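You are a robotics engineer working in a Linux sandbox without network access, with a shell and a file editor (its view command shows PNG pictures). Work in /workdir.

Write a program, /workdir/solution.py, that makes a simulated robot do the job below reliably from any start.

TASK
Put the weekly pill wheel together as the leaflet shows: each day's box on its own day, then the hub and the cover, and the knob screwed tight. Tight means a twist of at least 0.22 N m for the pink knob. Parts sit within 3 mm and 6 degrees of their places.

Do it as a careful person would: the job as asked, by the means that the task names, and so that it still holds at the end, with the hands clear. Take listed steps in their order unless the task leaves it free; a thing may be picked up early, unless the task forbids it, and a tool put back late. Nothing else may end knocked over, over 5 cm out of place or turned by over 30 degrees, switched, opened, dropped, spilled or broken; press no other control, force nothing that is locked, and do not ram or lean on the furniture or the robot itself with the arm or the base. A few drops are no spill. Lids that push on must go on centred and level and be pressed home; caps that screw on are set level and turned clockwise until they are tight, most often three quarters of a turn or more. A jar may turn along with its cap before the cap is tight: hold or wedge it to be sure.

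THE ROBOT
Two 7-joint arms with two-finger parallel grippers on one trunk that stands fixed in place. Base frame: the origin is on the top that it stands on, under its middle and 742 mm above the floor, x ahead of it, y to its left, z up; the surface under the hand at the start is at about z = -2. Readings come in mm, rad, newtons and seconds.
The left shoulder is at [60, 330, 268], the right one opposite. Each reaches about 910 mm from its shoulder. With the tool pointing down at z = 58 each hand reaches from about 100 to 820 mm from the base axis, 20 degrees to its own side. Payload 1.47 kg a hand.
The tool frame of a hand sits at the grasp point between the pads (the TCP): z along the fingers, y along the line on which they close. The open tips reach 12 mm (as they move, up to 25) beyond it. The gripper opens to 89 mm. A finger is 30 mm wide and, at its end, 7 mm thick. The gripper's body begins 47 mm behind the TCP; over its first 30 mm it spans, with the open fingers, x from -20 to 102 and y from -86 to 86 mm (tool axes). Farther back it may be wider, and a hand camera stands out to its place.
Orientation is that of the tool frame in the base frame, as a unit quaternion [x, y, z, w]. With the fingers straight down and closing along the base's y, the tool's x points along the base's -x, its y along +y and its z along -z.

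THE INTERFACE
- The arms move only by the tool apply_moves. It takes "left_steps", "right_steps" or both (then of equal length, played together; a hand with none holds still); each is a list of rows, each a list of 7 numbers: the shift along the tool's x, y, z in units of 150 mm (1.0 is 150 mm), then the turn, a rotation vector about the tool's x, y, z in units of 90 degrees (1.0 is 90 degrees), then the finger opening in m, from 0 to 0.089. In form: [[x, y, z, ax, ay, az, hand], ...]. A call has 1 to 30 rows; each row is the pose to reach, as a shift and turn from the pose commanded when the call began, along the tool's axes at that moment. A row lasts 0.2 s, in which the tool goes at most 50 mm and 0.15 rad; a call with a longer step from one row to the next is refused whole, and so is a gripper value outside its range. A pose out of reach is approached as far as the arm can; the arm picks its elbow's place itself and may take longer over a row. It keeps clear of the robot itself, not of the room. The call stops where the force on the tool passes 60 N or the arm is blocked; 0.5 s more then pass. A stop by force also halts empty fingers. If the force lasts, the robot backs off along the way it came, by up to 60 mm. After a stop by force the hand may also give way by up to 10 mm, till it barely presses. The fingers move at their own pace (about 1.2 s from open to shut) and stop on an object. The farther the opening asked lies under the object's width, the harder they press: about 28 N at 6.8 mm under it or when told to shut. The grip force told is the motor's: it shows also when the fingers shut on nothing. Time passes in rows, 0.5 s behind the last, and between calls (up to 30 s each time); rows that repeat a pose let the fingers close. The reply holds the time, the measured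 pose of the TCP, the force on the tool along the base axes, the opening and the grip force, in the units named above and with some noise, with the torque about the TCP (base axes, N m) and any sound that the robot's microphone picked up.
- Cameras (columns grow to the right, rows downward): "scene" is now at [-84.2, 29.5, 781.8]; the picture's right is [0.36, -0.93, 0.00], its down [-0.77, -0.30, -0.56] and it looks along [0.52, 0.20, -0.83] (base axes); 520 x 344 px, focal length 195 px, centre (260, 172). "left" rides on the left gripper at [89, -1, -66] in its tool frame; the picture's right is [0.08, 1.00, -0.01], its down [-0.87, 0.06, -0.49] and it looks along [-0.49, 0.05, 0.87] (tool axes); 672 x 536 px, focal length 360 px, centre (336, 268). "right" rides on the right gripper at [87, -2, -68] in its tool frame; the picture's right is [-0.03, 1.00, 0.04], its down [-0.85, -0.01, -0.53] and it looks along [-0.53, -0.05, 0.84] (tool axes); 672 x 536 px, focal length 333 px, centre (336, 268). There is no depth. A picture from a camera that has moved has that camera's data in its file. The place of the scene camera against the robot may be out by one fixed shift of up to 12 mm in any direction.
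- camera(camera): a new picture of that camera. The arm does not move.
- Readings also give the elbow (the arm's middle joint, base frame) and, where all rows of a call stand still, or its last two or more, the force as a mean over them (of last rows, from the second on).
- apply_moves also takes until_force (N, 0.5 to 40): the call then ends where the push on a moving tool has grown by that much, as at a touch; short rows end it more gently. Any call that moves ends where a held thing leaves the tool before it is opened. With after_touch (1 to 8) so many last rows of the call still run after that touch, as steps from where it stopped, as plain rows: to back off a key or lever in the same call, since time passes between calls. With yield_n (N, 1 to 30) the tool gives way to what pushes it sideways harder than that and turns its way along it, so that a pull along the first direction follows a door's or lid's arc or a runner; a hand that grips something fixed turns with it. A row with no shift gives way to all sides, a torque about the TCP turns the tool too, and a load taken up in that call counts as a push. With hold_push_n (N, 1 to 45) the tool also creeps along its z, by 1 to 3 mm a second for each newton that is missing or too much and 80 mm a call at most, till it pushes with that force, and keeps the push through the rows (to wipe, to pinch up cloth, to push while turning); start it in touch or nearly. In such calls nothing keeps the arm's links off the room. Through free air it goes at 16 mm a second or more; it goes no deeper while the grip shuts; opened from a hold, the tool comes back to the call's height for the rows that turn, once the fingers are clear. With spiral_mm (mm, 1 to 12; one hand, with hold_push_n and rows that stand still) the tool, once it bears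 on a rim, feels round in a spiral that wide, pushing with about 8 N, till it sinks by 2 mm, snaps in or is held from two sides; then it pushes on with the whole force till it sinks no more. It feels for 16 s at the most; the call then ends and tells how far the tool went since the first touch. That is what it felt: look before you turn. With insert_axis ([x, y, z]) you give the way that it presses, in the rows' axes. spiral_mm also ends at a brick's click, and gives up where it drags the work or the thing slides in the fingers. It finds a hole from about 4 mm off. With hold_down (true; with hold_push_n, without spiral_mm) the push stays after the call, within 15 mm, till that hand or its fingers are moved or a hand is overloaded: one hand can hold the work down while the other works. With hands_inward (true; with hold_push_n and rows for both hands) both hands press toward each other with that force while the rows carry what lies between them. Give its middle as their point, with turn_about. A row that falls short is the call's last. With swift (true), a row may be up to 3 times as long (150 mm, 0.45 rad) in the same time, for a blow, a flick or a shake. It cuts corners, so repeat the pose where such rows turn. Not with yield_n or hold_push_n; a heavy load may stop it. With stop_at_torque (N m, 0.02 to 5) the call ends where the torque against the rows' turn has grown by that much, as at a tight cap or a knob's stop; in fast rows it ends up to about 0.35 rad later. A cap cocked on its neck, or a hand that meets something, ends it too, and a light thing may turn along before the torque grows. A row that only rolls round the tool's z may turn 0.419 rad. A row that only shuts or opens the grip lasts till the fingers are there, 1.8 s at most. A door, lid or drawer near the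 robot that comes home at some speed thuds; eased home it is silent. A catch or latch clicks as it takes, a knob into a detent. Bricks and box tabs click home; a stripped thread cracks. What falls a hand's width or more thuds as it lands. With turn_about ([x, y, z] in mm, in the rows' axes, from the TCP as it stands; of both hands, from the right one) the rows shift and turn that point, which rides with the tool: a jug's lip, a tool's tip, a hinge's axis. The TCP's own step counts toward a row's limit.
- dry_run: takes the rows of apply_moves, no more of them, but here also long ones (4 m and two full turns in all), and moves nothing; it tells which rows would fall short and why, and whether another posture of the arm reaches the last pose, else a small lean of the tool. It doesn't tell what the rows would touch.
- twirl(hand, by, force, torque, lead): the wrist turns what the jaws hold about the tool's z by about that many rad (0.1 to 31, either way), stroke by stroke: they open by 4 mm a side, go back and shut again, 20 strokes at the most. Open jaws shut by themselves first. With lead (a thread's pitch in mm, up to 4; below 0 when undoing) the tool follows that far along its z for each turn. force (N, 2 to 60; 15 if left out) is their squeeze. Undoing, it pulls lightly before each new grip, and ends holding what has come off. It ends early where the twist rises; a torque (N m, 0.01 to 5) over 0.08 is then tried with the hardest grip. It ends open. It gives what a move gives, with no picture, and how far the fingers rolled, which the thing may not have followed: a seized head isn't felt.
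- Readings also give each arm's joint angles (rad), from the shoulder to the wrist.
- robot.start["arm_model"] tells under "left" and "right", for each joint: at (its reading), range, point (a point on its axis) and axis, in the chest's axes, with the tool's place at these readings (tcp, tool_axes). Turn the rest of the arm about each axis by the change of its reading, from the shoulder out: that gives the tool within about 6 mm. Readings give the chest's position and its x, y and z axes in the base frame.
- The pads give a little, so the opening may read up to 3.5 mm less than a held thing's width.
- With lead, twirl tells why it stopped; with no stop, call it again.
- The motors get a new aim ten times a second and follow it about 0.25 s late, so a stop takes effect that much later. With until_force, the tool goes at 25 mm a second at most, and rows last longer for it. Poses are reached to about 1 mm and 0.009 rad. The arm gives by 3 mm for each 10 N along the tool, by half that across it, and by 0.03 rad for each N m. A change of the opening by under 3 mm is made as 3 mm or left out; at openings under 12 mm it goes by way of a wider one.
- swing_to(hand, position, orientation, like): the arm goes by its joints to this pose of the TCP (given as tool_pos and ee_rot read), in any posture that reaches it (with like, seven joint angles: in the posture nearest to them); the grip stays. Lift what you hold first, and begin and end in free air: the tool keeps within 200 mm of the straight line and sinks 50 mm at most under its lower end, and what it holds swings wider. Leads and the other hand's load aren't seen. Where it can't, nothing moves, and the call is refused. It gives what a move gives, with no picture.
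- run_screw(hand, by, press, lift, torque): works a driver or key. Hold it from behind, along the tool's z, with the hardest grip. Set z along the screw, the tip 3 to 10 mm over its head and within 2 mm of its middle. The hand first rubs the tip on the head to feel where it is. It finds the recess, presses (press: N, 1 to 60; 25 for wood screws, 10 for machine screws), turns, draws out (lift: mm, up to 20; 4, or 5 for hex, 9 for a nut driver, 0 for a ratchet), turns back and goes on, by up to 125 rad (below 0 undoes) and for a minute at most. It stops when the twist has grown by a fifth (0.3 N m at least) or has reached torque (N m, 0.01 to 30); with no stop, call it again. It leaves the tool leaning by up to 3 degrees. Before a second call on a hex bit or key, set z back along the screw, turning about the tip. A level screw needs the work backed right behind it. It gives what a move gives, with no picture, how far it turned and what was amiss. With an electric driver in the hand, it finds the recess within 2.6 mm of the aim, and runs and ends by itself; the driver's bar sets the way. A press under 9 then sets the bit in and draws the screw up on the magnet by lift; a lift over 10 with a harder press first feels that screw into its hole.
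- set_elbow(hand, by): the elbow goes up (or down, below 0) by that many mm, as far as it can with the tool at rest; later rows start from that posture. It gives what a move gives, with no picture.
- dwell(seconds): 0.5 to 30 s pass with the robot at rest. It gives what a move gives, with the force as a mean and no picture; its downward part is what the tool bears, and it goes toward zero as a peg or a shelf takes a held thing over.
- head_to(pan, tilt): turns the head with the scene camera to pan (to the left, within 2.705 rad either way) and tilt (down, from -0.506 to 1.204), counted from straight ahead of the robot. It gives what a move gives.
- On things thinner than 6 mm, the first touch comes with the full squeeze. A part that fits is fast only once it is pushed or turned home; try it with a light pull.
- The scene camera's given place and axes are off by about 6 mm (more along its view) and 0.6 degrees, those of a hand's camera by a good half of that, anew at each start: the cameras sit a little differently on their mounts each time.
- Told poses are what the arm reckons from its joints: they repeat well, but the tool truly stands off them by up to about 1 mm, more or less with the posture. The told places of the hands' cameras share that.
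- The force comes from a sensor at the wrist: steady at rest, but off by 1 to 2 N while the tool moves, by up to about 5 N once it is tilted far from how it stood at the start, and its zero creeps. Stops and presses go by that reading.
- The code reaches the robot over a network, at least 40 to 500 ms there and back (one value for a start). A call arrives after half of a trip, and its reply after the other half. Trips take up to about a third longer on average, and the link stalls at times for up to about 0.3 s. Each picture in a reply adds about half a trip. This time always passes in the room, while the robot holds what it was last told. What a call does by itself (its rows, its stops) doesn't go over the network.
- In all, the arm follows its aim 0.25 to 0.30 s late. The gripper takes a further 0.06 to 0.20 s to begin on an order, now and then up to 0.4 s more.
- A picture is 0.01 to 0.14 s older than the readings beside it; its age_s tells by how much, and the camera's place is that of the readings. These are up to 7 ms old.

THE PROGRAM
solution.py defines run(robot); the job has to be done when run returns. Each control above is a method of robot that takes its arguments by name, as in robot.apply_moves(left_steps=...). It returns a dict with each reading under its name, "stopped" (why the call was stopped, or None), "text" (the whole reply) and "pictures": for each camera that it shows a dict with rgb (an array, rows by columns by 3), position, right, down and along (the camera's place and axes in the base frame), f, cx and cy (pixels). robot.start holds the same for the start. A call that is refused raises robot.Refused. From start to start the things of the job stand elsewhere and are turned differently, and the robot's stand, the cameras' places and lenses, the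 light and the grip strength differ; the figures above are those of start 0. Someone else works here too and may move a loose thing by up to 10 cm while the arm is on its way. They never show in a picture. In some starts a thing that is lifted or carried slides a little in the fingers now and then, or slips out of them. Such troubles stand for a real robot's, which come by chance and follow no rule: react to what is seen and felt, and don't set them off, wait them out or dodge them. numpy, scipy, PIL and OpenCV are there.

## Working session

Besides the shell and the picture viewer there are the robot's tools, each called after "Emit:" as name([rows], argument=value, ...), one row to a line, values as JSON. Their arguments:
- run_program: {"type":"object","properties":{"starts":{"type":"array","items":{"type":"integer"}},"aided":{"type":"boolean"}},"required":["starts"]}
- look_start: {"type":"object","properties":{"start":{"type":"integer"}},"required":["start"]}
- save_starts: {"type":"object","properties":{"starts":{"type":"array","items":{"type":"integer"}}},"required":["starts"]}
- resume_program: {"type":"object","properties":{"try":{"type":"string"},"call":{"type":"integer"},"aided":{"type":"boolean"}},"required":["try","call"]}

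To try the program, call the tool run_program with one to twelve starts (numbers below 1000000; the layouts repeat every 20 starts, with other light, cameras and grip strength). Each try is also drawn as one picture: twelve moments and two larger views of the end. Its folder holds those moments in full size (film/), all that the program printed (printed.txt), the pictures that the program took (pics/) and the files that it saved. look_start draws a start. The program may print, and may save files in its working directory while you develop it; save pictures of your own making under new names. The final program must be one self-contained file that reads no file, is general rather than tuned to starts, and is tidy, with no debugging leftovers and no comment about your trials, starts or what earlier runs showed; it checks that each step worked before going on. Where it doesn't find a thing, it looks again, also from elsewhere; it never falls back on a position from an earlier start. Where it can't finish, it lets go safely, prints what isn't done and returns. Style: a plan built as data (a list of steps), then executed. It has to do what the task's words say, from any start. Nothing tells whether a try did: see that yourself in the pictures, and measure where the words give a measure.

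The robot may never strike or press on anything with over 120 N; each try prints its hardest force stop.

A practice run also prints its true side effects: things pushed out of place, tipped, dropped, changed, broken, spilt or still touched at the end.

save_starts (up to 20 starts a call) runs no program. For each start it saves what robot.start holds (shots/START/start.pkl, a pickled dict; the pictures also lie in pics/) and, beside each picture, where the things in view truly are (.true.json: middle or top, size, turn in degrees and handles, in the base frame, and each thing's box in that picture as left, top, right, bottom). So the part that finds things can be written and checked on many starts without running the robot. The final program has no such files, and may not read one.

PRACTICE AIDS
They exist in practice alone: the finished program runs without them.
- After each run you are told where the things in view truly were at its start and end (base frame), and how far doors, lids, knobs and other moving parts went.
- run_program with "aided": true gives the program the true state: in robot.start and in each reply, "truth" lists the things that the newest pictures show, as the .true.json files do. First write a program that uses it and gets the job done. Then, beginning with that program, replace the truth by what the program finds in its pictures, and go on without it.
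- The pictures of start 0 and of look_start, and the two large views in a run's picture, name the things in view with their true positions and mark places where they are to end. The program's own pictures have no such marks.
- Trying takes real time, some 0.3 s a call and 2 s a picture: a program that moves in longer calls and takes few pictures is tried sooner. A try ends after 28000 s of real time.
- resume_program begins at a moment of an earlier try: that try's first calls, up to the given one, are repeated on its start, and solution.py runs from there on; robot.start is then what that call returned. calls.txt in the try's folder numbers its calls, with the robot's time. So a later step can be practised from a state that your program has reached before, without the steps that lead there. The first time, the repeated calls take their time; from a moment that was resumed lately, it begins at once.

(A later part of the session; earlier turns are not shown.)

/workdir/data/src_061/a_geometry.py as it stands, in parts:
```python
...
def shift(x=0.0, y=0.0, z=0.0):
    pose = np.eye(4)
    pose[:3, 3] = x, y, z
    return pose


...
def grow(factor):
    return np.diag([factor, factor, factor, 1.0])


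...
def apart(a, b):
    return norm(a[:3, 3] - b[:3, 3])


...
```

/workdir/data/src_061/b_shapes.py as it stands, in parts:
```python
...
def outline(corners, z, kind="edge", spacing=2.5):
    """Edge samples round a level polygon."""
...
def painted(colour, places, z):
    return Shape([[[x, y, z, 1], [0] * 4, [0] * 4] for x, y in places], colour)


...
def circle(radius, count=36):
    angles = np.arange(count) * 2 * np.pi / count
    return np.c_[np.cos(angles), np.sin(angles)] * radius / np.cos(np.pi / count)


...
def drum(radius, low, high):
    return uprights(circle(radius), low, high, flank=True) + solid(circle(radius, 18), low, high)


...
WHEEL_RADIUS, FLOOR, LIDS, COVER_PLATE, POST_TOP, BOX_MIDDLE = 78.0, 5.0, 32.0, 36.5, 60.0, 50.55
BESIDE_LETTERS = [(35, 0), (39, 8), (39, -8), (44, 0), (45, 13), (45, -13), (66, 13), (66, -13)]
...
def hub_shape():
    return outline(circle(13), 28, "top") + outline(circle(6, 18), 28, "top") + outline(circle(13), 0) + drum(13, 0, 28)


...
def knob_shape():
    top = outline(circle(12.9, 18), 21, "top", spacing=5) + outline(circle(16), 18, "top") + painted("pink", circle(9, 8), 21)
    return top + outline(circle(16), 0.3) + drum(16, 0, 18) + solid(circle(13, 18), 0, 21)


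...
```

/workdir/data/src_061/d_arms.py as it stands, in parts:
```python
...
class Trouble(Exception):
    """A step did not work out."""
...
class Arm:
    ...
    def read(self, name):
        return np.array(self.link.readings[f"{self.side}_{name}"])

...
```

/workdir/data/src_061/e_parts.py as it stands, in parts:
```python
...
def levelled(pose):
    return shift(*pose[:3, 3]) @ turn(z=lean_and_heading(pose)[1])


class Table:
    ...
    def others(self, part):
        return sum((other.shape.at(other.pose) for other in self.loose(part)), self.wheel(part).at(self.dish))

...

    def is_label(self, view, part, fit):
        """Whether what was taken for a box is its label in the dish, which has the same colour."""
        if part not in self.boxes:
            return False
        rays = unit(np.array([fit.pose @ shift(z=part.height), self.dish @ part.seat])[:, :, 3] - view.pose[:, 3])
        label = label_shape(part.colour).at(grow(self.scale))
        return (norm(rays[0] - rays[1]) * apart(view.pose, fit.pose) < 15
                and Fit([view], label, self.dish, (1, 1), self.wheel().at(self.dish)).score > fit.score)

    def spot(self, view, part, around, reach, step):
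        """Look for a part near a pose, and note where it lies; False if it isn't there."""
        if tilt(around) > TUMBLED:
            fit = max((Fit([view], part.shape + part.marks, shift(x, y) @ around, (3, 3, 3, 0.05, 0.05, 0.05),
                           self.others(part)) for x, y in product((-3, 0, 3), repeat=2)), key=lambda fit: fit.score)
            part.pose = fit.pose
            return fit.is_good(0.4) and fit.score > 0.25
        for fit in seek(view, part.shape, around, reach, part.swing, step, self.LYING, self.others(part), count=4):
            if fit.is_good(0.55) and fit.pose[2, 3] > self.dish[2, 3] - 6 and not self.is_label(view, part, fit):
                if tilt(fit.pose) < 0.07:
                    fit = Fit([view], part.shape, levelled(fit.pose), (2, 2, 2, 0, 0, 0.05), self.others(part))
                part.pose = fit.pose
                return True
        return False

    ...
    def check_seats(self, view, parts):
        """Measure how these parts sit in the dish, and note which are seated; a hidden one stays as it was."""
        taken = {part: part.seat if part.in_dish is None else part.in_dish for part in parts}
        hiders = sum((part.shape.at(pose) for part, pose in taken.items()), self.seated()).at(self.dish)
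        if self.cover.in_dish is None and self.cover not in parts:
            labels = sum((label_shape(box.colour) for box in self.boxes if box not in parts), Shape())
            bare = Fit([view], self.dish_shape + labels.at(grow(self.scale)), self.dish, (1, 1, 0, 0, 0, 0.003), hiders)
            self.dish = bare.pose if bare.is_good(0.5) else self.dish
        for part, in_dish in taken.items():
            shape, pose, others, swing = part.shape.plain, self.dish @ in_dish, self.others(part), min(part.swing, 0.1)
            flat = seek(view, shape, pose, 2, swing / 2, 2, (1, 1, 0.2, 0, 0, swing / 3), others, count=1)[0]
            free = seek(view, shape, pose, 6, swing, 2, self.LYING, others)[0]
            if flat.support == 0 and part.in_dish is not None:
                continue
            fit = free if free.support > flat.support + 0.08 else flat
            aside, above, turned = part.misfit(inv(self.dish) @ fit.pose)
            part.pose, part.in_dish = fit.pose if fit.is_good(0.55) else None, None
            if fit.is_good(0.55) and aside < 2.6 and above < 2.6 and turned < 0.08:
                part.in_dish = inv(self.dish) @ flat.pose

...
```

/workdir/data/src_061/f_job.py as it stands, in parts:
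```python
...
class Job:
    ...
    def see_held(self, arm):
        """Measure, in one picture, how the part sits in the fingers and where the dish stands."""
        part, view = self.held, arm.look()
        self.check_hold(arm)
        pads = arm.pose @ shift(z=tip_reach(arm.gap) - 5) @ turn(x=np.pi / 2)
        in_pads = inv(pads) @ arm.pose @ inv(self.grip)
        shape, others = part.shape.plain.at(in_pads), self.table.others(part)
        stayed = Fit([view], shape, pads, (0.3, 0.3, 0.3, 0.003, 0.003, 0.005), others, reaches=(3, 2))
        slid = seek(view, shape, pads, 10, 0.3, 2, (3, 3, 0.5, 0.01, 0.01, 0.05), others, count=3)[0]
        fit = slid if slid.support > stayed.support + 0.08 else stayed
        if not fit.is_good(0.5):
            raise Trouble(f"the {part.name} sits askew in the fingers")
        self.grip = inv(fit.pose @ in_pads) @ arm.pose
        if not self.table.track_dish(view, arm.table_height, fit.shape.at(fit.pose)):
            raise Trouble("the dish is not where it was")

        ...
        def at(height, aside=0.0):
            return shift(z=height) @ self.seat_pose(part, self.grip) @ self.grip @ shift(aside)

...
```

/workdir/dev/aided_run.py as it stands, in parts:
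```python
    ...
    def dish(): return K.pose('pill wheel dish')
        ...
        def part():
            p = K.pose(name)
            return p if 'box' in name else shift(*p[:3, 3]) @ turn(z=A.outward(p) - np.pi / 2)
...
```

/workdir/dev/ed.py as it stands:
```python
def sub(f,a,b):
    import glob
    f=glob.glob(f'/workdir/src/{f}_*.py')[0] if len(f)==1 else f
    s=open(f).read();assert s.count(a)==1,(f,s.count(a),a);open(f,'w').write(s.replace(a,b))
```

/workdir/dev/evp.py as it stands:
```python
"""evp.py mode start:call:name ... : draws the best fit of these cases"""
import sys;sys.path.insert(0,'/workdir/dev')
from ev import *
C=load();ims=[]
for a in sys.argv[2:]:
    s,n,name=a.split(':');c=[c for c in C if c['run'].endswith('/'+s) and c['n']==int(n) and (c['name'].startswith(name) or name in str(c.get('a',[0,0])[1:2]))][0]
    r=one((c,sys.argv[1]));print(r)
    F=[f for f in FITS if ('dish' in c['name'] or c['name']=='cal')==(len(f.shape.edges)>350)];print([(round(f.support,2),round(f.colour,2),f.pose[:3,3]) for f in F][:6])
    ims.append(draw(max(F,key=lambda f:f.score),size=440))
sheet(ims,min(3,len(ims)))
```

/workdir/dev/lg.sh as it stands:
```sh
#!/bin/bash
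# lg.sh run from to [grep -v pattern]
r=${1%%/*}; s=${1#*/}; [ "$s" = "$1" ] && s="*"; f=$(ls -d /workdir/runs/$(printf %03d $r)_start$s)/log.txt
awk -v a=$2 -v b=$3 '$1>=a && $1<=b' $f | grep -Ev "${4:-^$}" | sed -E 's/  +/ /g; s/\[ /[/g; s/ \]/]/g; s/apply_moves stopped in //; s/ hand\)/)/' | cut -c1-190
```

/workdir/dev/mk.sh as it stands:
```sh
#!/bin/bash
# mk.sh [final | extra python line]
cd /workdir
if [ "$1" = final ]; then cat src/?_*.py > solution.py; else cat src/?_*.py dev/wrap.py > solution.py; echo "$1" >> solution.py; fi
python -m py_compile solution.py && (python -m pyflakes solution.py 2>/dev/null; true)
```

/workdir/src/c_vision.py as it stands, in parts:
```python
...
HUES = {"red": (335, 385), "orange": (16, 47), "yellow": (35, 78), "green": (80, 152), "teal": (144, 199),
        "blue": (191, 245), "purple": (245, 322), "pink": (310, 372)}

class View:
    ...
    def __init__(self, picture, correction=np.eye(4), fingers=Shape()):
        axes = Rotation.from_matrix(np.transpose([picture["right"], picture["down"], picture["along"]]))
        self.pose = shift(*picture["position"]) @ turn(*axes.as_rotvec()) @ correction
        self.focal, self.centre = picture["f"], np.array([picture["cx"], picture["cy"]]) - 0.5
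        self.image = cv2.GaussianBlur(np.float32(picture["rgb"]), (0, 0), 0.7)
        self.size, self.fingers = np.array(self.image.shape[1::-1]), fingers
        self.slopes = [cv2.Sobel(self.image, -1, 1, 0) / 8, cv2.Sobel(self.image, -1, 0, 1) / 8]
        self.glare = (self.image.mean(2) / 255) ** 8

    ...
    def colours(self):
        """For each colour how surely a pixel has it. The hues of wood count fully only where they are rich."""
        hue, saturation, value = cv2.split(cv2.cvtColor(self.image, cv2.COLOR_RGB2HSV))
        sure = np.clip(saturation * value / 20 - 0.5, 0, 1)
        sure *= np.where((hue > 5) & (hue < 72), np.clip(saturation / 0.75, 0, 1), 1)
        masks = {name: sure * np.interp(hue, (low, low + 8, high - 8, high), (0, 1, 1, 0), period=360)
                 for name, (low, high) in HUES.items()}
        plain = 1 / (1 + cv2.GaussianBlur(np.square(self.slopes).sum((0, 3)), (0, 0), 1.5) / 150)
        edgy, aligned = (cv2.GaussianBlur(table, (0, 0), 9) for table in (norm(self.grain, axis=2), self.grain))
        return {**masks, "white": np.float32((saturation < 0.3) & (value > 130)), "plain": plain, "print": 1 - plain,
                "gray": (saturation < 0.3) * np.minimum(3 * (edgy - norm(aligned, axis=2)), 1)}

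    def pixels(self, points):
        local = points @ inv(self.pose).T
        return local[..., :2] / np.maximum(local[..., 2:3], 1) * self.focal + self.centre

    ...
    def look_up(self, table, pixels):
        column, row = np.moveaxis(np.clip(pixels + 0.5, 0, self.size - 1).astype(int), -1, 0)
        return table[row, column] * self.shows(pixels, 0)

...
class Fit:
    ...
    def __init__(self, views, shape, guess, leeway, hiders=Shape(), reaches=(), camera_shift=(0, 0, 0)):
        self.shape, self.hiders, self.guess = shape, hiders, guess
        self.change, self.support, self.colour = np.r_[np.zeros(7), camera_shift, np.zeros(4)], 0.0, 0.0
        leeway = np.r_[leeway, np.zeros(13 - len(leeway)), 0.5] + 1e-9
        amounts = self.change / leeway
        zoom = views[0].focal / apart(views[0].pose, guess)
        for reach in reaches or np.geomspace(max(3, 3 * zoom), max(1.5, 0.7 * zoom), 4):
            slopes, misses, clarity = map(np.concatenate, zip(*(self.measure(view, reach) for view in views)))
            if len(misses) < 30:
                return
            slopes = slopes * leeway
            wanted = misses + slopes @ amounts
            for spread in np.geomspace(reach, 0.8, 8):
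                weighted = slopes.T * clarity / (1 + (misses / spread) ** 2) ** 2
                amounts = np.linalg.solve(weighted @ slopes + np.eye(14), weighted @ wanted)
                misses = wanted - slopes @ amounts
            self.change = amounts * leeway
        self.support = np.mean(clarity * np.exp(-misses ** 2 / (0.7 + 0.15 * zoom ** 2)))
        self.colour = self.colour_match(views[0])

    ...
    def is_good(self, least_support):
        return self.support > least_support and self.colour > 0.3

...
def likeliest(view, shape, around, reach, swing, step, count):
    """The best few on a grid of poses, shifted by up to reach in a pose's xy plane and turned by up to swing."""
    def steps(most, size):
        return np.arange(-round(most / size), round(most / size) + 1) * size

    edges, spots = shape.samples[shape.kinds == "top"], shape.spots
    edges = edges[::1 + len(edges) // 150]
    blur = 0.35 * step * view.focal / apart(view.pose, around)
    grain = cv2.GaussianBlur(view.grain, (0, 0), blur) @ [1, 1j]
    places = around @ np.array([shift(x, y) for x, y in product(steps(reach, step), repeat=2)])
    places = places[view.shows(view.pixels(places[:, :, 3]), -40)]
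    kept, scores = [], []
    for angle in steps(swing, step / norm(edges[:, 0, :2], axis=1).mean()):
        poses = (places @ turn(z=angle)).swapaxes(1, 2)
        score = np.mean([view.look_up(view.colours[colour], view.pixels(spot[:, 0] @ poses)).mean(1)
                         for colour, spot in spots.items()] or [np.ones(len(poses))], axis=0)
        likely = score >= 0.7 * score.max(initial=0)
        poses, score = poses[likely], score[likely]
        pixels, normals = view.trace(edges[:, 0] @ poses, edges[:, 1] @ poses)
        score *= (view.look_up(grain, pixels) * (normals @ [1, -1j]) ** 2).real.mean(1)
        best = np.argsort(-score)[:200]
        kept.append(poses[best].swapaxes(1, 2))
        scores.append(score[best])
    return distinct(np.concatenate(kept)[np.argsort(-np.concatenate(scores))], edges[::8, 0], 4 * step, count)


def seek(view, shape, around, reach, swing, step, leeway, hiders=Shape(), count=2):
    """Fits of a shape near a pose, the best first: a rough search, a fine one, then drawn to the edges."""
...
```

View /tmp/a.png

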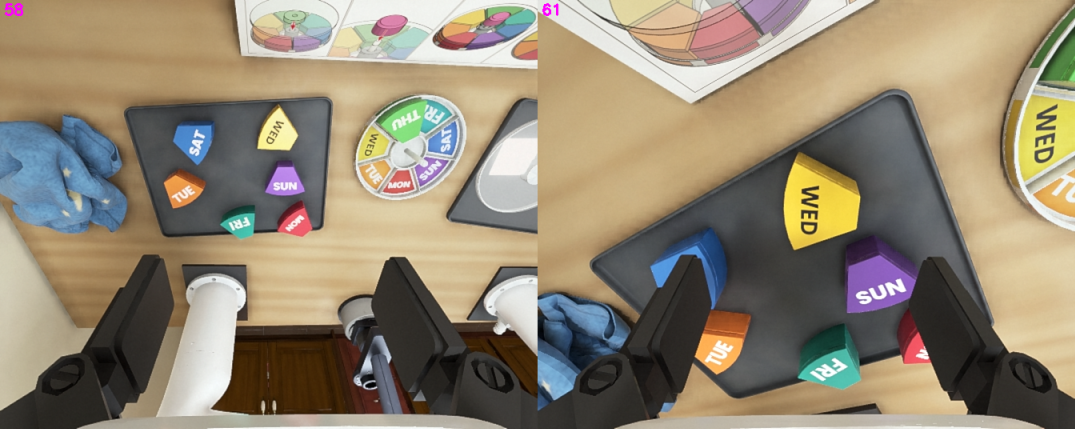

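```bash
cd /workdir && export OMP_NUM_THREADS=1 OPENBLAS_NUM_THREADS=1; python - <<'E'
exec(open('dev/ed.py').read())
sub('c', "self.glare = (self.image.mean(2) / 255) ** 8", "self.glare = ((self.image / 255) ** 8).mean(2)")
sub('c', "np.zeros(13 - len(leeway)), 0.5]", "np.zeros(13 - len(leeway)), 1]")
sub('c', '"pink": (310, 372)', '"pink": (290, 372)')
sub('c', """        likely = score >= 0.7 * score.max(initial=0)
        poses, score = poses[likely], score[likely]
""", """        likely = score >= 0.5 * score.max(initial=0)
        poses, score = poses[likely], np.sqrt(score[likely])
""")
sub('e', '''    def is_label(self, view, part, fit):
        """Whether what was taken for a box is its label in the dish, which has the same colour."""
        if part not in self.boxes:
            return False
''', '''    def is_mistaken(self, view, part, fit):
        """Whether what was taken for a box is its label in the dish, or another box: only yellow has dark letters."""
        if part not in self.boxes:
            return False
        letters, lid = (painted(part.colour, places, 27).at(fit.pose @ grow(self.scale) @ shift(-BOX_MIDDLE))
                        for places in (product(range(52, 62), range(-12, 13)), BESIDE_LETTERS))
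        letters, lid = (view.look_up(view.image.mean(2), view.pixels(face.samples[:, 0])) for face in (letters, lid))
        if (np.percentile(letters, (10, 90)).mean() < np.median(lid)) != (part.colour == "yellow"):
            return True
''')
sub('e', "not self.is_label(view, part, fit)", "not self.is_mistaken(view, part, fit)")
sub('c', """        plain = 1 / (1 +""", """        masks["orange"] = np.maximum(masks["orange"], masks["yellow"] * (value > 250))
        plain = 1 / (1 +""")
sub('e', """        for fit in seek(view, part.shape, around, reach, part.swing, step, self.LYING, self.others(part), count=4):
""", """        on_table = levelled(shift(z=self.dish[2, 3] + 3 - around[2, 3]) @ around)
        fits = [fit for guess in [around] + [on_table] * bool(reach < 50 and apart(around, on_table) > 5)
                for fit in seek(view, part.shape, guess, reach, part.swing, step, self.LYING, self.others(part), 5)]
        for fit in sorted(fits, key=lambda fit: -fit.score):
""")
sub('f', "if not fit.is_good(0.5):\n            raise Trouble(f\"the {part.name} sits askew", "if not fit.is_good(0.45):\n            raise Trouble(f\"the {part.name} sits askew")
sub('e', """fit.pose if fit.is_good(0.55) else None, None
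            if fit.is_good(0.55) and""", """fit.pose if fit.is_good(0.5) else None, None
            if fit.is_good(0.5) and""")
E
time timeout 575 python dev/ev.py raw,glare '^(cal|check|spot |spot_far)' 2>&1 | cut -c1-130
```

```text
== raw
cal                27/ 27 sup 84 85 92 xy 0.4 1.0 z 0.0 0.0
check_seats_box    77/ 78 sup 72 74 84 xy 0.7 1.7 z 0.4 1.6 miss 105:244
check_seats_cover  13/ 13 sup 66 66 81 xy 0.6 1.3 z 0.4 0.8
check_seats_hub    11/ 11 sup 73 76 81 xy 0.5 1.3 z 0.2 0.5
check_seats_knob   11/ 11 sup 69 72 77 xy 0.6 1.6 z 0.7 1.2
spot_far_box       80/ 80 sup 74 79 88 xy 1.4 3.1 z 0.9 2.6 bad(1) 402:58
spot_far_cover     14/ 14 sup 55 56 79 xy 2.1 7.3 z 1.5 11.1
spot_far_hub       11/ 11 sup 62 63 74 xy 1.6 3.2 z 0.6 2.1
spot_far_knob      17/ 17 sup 69 70 80 xy 1.2 2.2 z 0.5 2.8
spot_near_box      96/ 96 sup 72 77 88 xy 0.6 1.1 z 0.3 1.2 bad(2) 411:60 411:86
spot_near_cover    12/ 13 sup 52 68 93 xy 0.7 1.1 z 0.3 0.9 miss 404:335
spot_near_hub      13/ 13 sup 83 84 90 xy 0.6 1.3 z 0.3 1.1
spot_near_knob     12/ 12 sup 79 80 84 xy 0.6 1.4 z 0.5 1.3
== glare
cal                20/ 20 sup 80 84 88 xy 0.4 1.1 z 0.0 0.0
check_seats_box    68/ 71 sup 68 71 80 xy 0.8 1.5 z 0.4 0.7 miss 111:81 112:141 408:169
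check_seats_cover  10/ 10 sup 67 68 70 xy 0.9 1.4 z 0.4 0.9
check_seats_hub    10/ 10 sup 69 71 78 xy 0.5 1.3 z 0.2 0.5
check_seats_knob   10/ 10 sup 67 70 76 xy 0.7 1.6 z 0.7 1.2
spot_far_box       70/ 73 sup 74 79 88 xy 1.6 3.2 z 0.9 3.0 miss 402:32 402:58 408:31
spot_far_cover      8/ 10 sup 48 51 65 xy 1.6 3.1 z 1.9 4.8 miss 402:225 411:321
spot_far_hub       10/ 10 sup 63 66 76 xy 3.6 109.2 z 2.2 3.4 bad(4) 111:244 112:214 408:223
spot_far_knob      13/ 16 sup 62 64 73 xy 1.3 2.4 z 1.0 2.4 miss 118:221 118:269 411:321
spot_near_box      85/ 85 sup 73 79 88 xy 0.6 1.2 z 0.3 1.2 bad(2) 411:60 411:86
spot_near_cover    10/ 10 sup 66 67 75 xy 0.8 1.2 z 0.5 2.1
spot_near_hub      12/ 12 sup 78 81 89 xy 0.7 1.5 z 0.3 0.8
spot_near_knob     11/ 11 sup 77 78 83 xy 0.8 1.7 z 1.1 1.8
real	4m23.568s
user	8m16.786s
sys	0m14.721s
```

```bash
cd /workdir && export OMP_NUM_THREADS=1 OPENBLAS_NUM_THREADS=1; sed -i 's/print(\[(round(f.support,2),round(f.colour,2),f.pose\[:3,3\]) for f in F\]\[:6\])/print([(round(f.support,2),round(f.colour,2),round(f.change[-1],1),f.pose[:3,3].round()) for f in sorted(F,key=lambda f:-f.score)][:3])/' dev/evp.py; python dev/evp.py glare 111:244:hub 112:214:hub 408:223:hub | sed 's/np.float64//g; s/array//g'; dev/lg.sh 61/411 56 90 | grep -E "spot|pick" | cut -c1-150
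```

```text
{'id': '47/111:244', 'name': 'spot_far_hub', 'ok': True, 'sup': (0.8745759093136858), 'err': ([108.91,  -4.18,   1.1 ]), 'want': True}
[]
 60 spot green box True at [299.4 440.4 23.6] tilt 179.5/180 err [1.5 0.5 29.6] 178.8 scores 70/96 67/96 66/96
 64 pick green box lean 0.50 w 48 to 1.54 False roll -0.35 gap -0.06 room 30.89
 81 spot_any_way_up green box True at [466. 461.1 9.5] tilt 90.3/90 err [0.8 1.3 36.5] -90.9 scores 85/91 85/90
 86 spot green box True at [464.4 459.9 10.8] tilt 90.3/90 err [-0.8 0.2 37.8] -90.3 scores 81/89 80/89 81/85
 90 pick green box lean 0.51 w 48 to 0.22 False roll -0.79 gap -0.06 room 18.04Traceback (most recent call last):
  File "/workdir/dev/evp.py", line 9, in <module>
    ims.append(draw(max(F,key=lambda f:f.score),size=440))
                    ~~~^^^^^^^^^^^^^^^^^^^^^^^^
ValueError: max() iterable argument is empty
```

View /tmp/a.png

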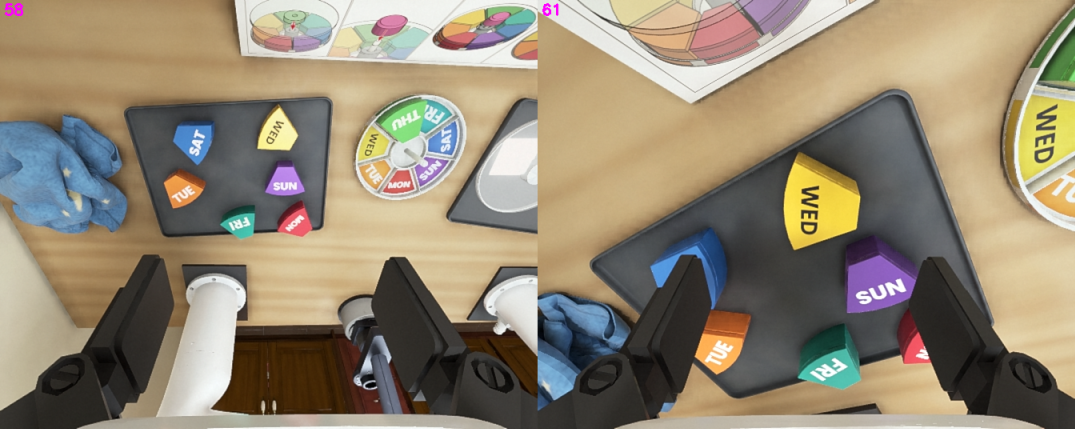

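```bash
cd /workdir && export OMP_NUM_THREADS=1 OPENBLAS_NUM_THREADS=1; sed -i "s/==(len(f.shape.edges)>350)/==(len(f.shape.solids)>20)/; s/size=440/size=300/" dev/evp.py; python dev/evp.py glare 111:244:hub 112:214:hub 408:223:hub | sed 's/np.float64//g; s/array//g'
```

```text
{'id': '47/111:244', 'name': 'spot_far_hub', 'ok': True, 'sup': (0.8745759093136858), 'err': ([108.91,  -4.18,   1.1 ]), 'want': True}
[((0.87), (1.0), (3.1), ([ 356., -253.,   -4.])), ((0.75), (1.0), (0.7), ([ 246., -250.,   -8.])), ((0.39), (1.0), (0.5), ([312.,  50.,  -4.]))]
{'id': '47/112:214', 'name': 'spot_far_hub', 'ok': True, 'sup': (0.6337499411700093), 'err': ([69.34, -3.82,  2.6 ]), 'want': True}
[((0.63), (1.0), (3.4), ([ 364., -310.,    6.])), ((0.62), (1.0), (0.9), ([ 296., -307.,    1.])), ((0.39), (1.0), (0.6), ([438., -17.,   2.]))]
{'id': '61/408:223', 'name': 'spot_far_hub', 'ok': True, 'sup': (0.9087276223767248), 'err': ([108.98,  -5.55,   1.89]), 'want': True}
[((0.91), (1.0), (3.3), ([ 438., -245.,   -4.])), ((0.9), (1.0), (3.3), ([ 439., -246.,   -3.])), ((0.73), (1.0), (0.6), ([ 329., -239.,  -10.]))]
```

View /tmp/a.png

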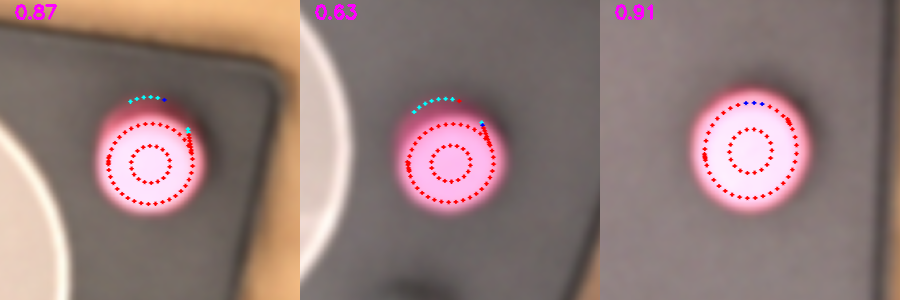

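```bash
cd /workdir && export OMP_NUM_THREADS=1 OPENBLAS_NUM_THREADS=1; python - <<'E'
exec(open('dev/ed.py').read())
sub('c', """weighted @ wanted)
""", """weighted @ wanted)
                amounts[13] = np.clip(amounts[13], 0, 2)
""")
sub('b', """    return outline(circle(13), 28, "top") + outline(circle(6, 18), 28, "top") + outline(circle(13), 0) + drum(13, 0, 28)
""", """    top = outline(circle(13), 28, "top") + outline(circle(6, 18), 28, "top") + painted("dull", circle(9, 8), 28)
    return top + outline(circle(13), 0) + drum(13, 0, 28)
""")
sub('c', """        return {**masks, "white": np.float32((saturation < 0.3) & (value > 130)), "plain": plain, "print": 1 - plain,
                "gray":""", """        return {**masks, "plain": plain, "print": 1 - plain, "dull": np.clip((255 - value) / 25, 0, 1),
                "white": np.float32((saturation < 0.3) & (value > 130)),
                "gray":""")
E
time timeout 575 python dev/ev.py raw,glare '^(cal|check|spot.*(hub|knob|cover))' 2>&1 | cut -c1-130
```

```text
== raw
cal                27/ 27 sup 84 85 92 xy 0.4 1.0 z 0.0 0.0
check_seats_box    77/ 78 sup 72 74 84 xy 0.7 1.7 z 0.4 1.8 miss 105:244
check_seats_cover  13/ 13 sup 66 66 81 xy 0.6 1.3 z 0.4 0.8
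check_seats_hub    11/ 11 sup 73 76 81 xy 0.5 1.3 z 0.2 0.5
check_seats_knob   11/ 11 sup 69 72 77 xy 0.6 1.6 z 0.7 1.2
spot_far_cover     12/ 14 sup 52 53 79 xy 1.7 7.5 z 1.4 11.5 miss 404:332 404:470
spot_far_hub       11/ 11 sup 62 63 74 xy 1.6 3.2 z 0.6 2.1
spot_far_knob      17/ 17 sup 69 70 80 xy 1.2 2.2 z 0.5 2.8
spot_near_cover    12/ 13 sup 52 68 93 xy 0.7 1.1 z 0.3 0.9 miss 404:335
spot_near_hub      13/ 13 sup 83 84 90 xy 0.6 1.3 z 0.3 1.1
spot_near_knob     12/ 12 sup 79 80 84 xy 0.6 1.4 z 0.5 1.3
== glare
cal                20/ 20 sup 80 84 88 xy 0.4 1.1 z 0.0 0.0
check_seats_box    70/ 71 sup 68 71 80 xy 0.8 1.5 z 0.4 0.7 miss 112:141
check_seats_cover  10/ 10 sup 67 67 70 xy 0.9 1.4 z 0.4 0.9
check_seats_hub    10/ 10 sup 69 71 78 xy 0.5 1.3 z 0.2 0.5
check_seats_knob   10/ 10 sup 67 70 76 xy 0.7 1.6 z 0.7 1.2
spot_far_cover      8/ 10 sup 48 51 65 xy 1.6 3.1 z 1.9 4.9 miss 402:225 411:321
spot_far_hub        5/ 10 sup 61 65 74 xy 3.4 273.4 z 2.1 3.2 miss 111:244 117:233 118:221 bad(1) 402:225
spot_far_knob      13/ 16 sup 62 64 73 xy 1.3 2.4 z 1.0 2.4 miss 118:221 118:269 411:321
spot_near_cover    10/ 10 sup 66 67 75 xy 0.8 1.2 z 0.5 2.1
spot_near_hub      10/ 12 sup 78 81 89 xy 0.6 1.5 z 0.3 0.9 miss 111:247 118:224
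spot_near_knob     11/ 11 sup 77 78 83 xy 0.8 1.7 z 1.1 1.8
real	1m57.815s
user	3m39.073s
sys	0m10.683s
```

Emit:
save_starts(starts=[2020,2021,2022,2023,2024,2025,2026,2027,2028,2029,2030,2031,2032,2033,2034,2035,2036,2037,2038,2039])

```text
shots/2020: start.pkl, pics/000_scene.true.json, pics/000_right.true.json, pics/000_left.true.json
shots/2021: start.pkl, pics/000_scene.true.json, pics/000_right.true.json, pics/000_left.true.json
shots/2022: start.pkl, pics/000_scene.true.json, pics/000_right.true.json, pics/000_left.true.json
shots/2023: start.pkl, pics/000_scene.true.json, pics/000_right.true.json, pics/000_left.true.json
shots/2024: start.pkl, pics/000_scene.true.json, pics/000_right.true.json, pics/000_left.true.json
shots/2025: start.pkl, pics/000_scene.true.json, pics/000_right.true.json, pics/000_left.true.json
shots/2026: start.pkl, pics/000_scene.true.json, pics/000_right.true.json, pics/000_left.true.json
shots/2027: start.pkl, pics/000_scene.true.json, pics/000_right.true.json, pics/000_left.true.json
shots/2028: start.pkl, pics/000_scene.true.json, pics/000_right.true.json, pics/000_left.true.json
shots/2029: start.pkl, pics/000_scene.true.json, pics/000_right.true.json, pics/000_left.true.json
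shots/2030: start.pkl, pics/000_scene.true.json, pics/000_right.true.json, pics/000_left.true.json
shots/2031: start.pkl, pics/000_scene.true.json, pics/000_right.true.json, pics/000_left.true.json
shots/2032: start.pkl, pics/000_scene.true.json, pics/000_right.true.json, pics/000_left.true.json
shots/2033: start.pkl, pics/000_scene.true.json, pics/000_right.true.json, pics/000_left.true.json
shots/2034: start.pkl, pics/000_scene.true.json, pics/000_right.true.json, pics/000_left.true.json
shots/2035: start.pkl, pics/000_scene.true.json, pics/000_right.true.json, pics/000_left.true.json
shots/2036: start.pkl, pics/000_scene.true.json, pics/000_right.true.json, pics/000_left.true.json
shots/2037: start.pkl, pics/000_scene.true.json, pics/000_right.true.json, pics/000_left.true.json
shots/2038: start.pkl, pics/000_scene.true.json, pics/000_right.true.json, pics/000_left.true.json
shots/2039: start.pkl, pics/000_scene.true.json, pics/000_right.true.json, pics/000_left.true.json
```

Emit:
save_starts(starts=[2040,2041,2042,2043,2044,2045,2046,2047,2048,2049,2050,2051,2052,2053,2054,2055,2056,2057,2058,2059])

```text
shots/2040: start.pkl, pics/000_scene.true.json, pics/000_right.true.json, pics/000_left.true.json
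shots/2041: start.pkl, pics/000_scene.true.json, pics/000_right.true.json, pics/000_left.true.json
shots/2042: start.pkl, pics/000_scene.true.json, pics/000_right.true.json, pics/000_left.true.json
shots/2043: start.pkl, pics/000_scene.true.json, pics/000_right.true.json, pics/000_left.true.json
shots/2044: start.pkl, pics/000_scene.true.json, pics/000_right.true.json, pics/000_left.true.json
shots/2045: start.pkl, pics/000_scene.true.json, pics/000_right.true.json, pics/000_left.true.json
shots/2046: start.pkl, pics/000_scene.true.json, pics/000_right.true.json, pics/000_left.true.json
shots/2047: start.pkl, pics/000_scene.true.json, pics/000_right.true.json, pics/000_left.true.json
shots/2048: start.pkl, pics/000_scene.true.json, pics/000_right.true.json, pics/000_left.true.json
shots/2049: start.pkl, pics/000_scene.true.json, pics/000_right.true.json, pics/000_left.true.json
shots/2050: start.pkl, pics/000_scene.true.json, pics/000_right.true.json, pics/000_left.true.json
shots/2051: start.pkl, pics/000_scene.true.json, pics/000_right.true.json, pics/000_left.true.json
shots/2052: start.pkl, pics/000_scene.true.json, pics/000_right.true.json, pics/000_left.true.json
shots/2053: start.pkl, pics/000_scene.true.json, pics/000_right.true.json, pics/000_left.true.json
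shots/2054: start.pkl, pics/000_scene.true.json, pics/000_right.true.json, pics/000_left.true.json
shots/2055: start.pkl, pics/000_scene.true.json, pics/000_right.true.json, pics/000_left.true.json
shots/2056: start.pkl, pics/000_scene.true.json, pics/000_right.true.json, pics/000_left.true.json
shots/2057: start.pkl, pics/000_scene.true.json, pics/000_right.true.json, pics/000_left.true.json
shots/2058: start.pkl, pics/000_scene.true.json, pics/000_right.true.json, pics/000_left.true.json
shots/2059: start.pkl, pics/000_scene.true.json, pics/000_right.true.json, pics/000_left.true.json
```

```bash
cd /workdir && python dev/quality.py
```

```text
236
blur [0.   0.   0.   0.22 0.5  0.8  0.95] low 1r 1l 5l 4l | high 2001l 5r 19r 2047r 112r 17r
mean [100.05 117.36 130.45 138.55 145.42 156.22 189.39] low 306r 111l 22l 118l | high 403r 2027l 404r 2015r 7r 110r
clipped [0.   0.   0.   0.   0.   0.04 0.18] low 0l 0r 5r 4r | high 403r 2027l 2035l 2033r 404r 2048l
noise [0.66 0.74 0.94 1.29 1.73 2.26 2.36] low 2003r 2036r 2012r 2048l | high 2047r 2029l 14r 12l 2026l 2038r
cast [0.09 0.15 0.22 0.28 0.35 0.44 0.55] low 2033l 210r 3l 2033r | high 2007l 2025r 21l 118l 2013r 4l
blur+bright 403r:5.8 7r:3.4 2012r:3.3 112r:3.2 19r:3.1 2053l:2.9 15l:2.9
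blur+dark 306r:3.3 118l:3.3 5r:3.1 2005l:3.0 2047r:2.9 22l:2.8 20l:2.8
noise+dark 111l:4.1 10l:4.0 2059r:3.8 105l:3.3 2054l:3.2 118l:3.1 306r:3.0
noise+blur 2047r:4.2 2011l:3.8 117l:3.4 2009r:3.2 2052r:3.0 5r:3.0 403r:2.9
```

```bash
cd /workdir && export OMP_NUM_THREADS=1 OPENBLAS_NUM_THREADS=1; python - <<'E'
exec(open('dev/ed.py').read())
sub('b', """    top = outline(circle(13), 28, "top") + outline(circle(6, 18), 28, "top") + painted("dull", circle(9, 8), 28)
    return top + outline(circle(13), 0) + drum(13, 0, 28)
""","""    return outline(circle(13), 28, "top") + outline(circle(6, 18), 28, "top") + outline(circle(13), 0) + drum(13, 0, 28)
""")
sub('c', """        return {**masks, "plain": plain, "print": 1 - plain, "dull": np.clip((255 - value) / 25, 0, 1),
                "white": np.float32((saturation < 0.3) & (value > 130)),
""", """        return {**masks, "white": np.float32((saturation < 0.3) & (value > 130)), "plain": plain, "print": 1 - plain,
""")
sub('b', 'painted("pink", circle(9, 8), 21)', 'painted("pink", circle(13, 8), 21)')
E
python dev/ev.py raw,glare '^(spot.*(hub|knob)|see_knob)' 2>&1 | cut -c1-130;  python dev/evp.py glare 111:244:hub 112:214:hub 408:223:hub 118:221:knob 411:321:knob | sed 's/np.float64//g; s/array//g' | grep -v id
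```

```text
== raw
see_knob           94/ 94 sup 73 77 81 xy 0.9 1.6 z 0.4 1.0
spot_far_hub       11/ 11 sup 62 63 74 xy 1.6 3.2 z 0.6 2.1
spot_far_knob      17/ 17 sup 69 70 80 xy 1.2 2.2 z 0.5 2.8
spot_near_hub      13/ 13 sup 83 84 90 xy 0.6 1.3 z 0.3 1.1
spot_near_knob     12/ 12 sup 79 79 84 xy 0.6 1.4 z 0.5 1.3
== glare
see_knob           85/ 86 sup 73 77 81 xy 0.8 1.6 z 0.4 1.0 miss 401:323
spot_far_hub       10/ 10 sup 61 65 74 xy 1.6 3.7 z 2.7 4.3
spot_far_knob      16/ 16 sup 64 67 73 xy 1.3 2.4 z 1.1 2.4
spot_near_hub      12/ 12 sup 78 81 89 xy 0.7 1.5 z 0.3 0.8
spot_near_knob     11/ 11 sup 77 78 83 xy 0.8 1.7 z 1.1 1.8
[((0.75), (1.0), (0.7), ([ 246., -250.,   -8.])), ((0.72), (1.0), (0.6), ([ 245., -250.,   -8.])), ((0.45), (1.0), (2.0), ([ 355., -253.,   -4.]))]
[((0.62), (1.0), (1.0), ([ 296., -307.,    1.])), ((0.62), (1.0), (0.9), ([ 296., -307.,    1.])), ((0.39), (1.0), (0.6), ([438., -17.,   2.]))]
[((0.73), (1.0), (0.6), ([ 329., -239.,  -10.])), ((0.7), (1.0), (0.5), ([ 328., -240.,  -10.])), ((0.39), (1.0), (1.4), ([ 439., -247.,   -6.]))]
[((0.75), (1.0), (0.5), ([ 413., -200.,   -5.])), ((0.74), (1.0), (0.5), ([ 414., -199.,   -5.])), ((0.38), (0.6), (0.0), ([326.,  40.,  -5.]))]
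[((0.75), (0.91), (0.5), ([ 352., -254.,   -7.])), ((0.75), (0.91), (0.5), ([ 352., -254.,   -7.])), ((0.38), (0.78), (0.0), ([318.,  36.,  -7.]))]
```

```bash
cd /workdir && dev/mk.sh && awk 'length>122' src/* | wc -l
```

```text
3
```

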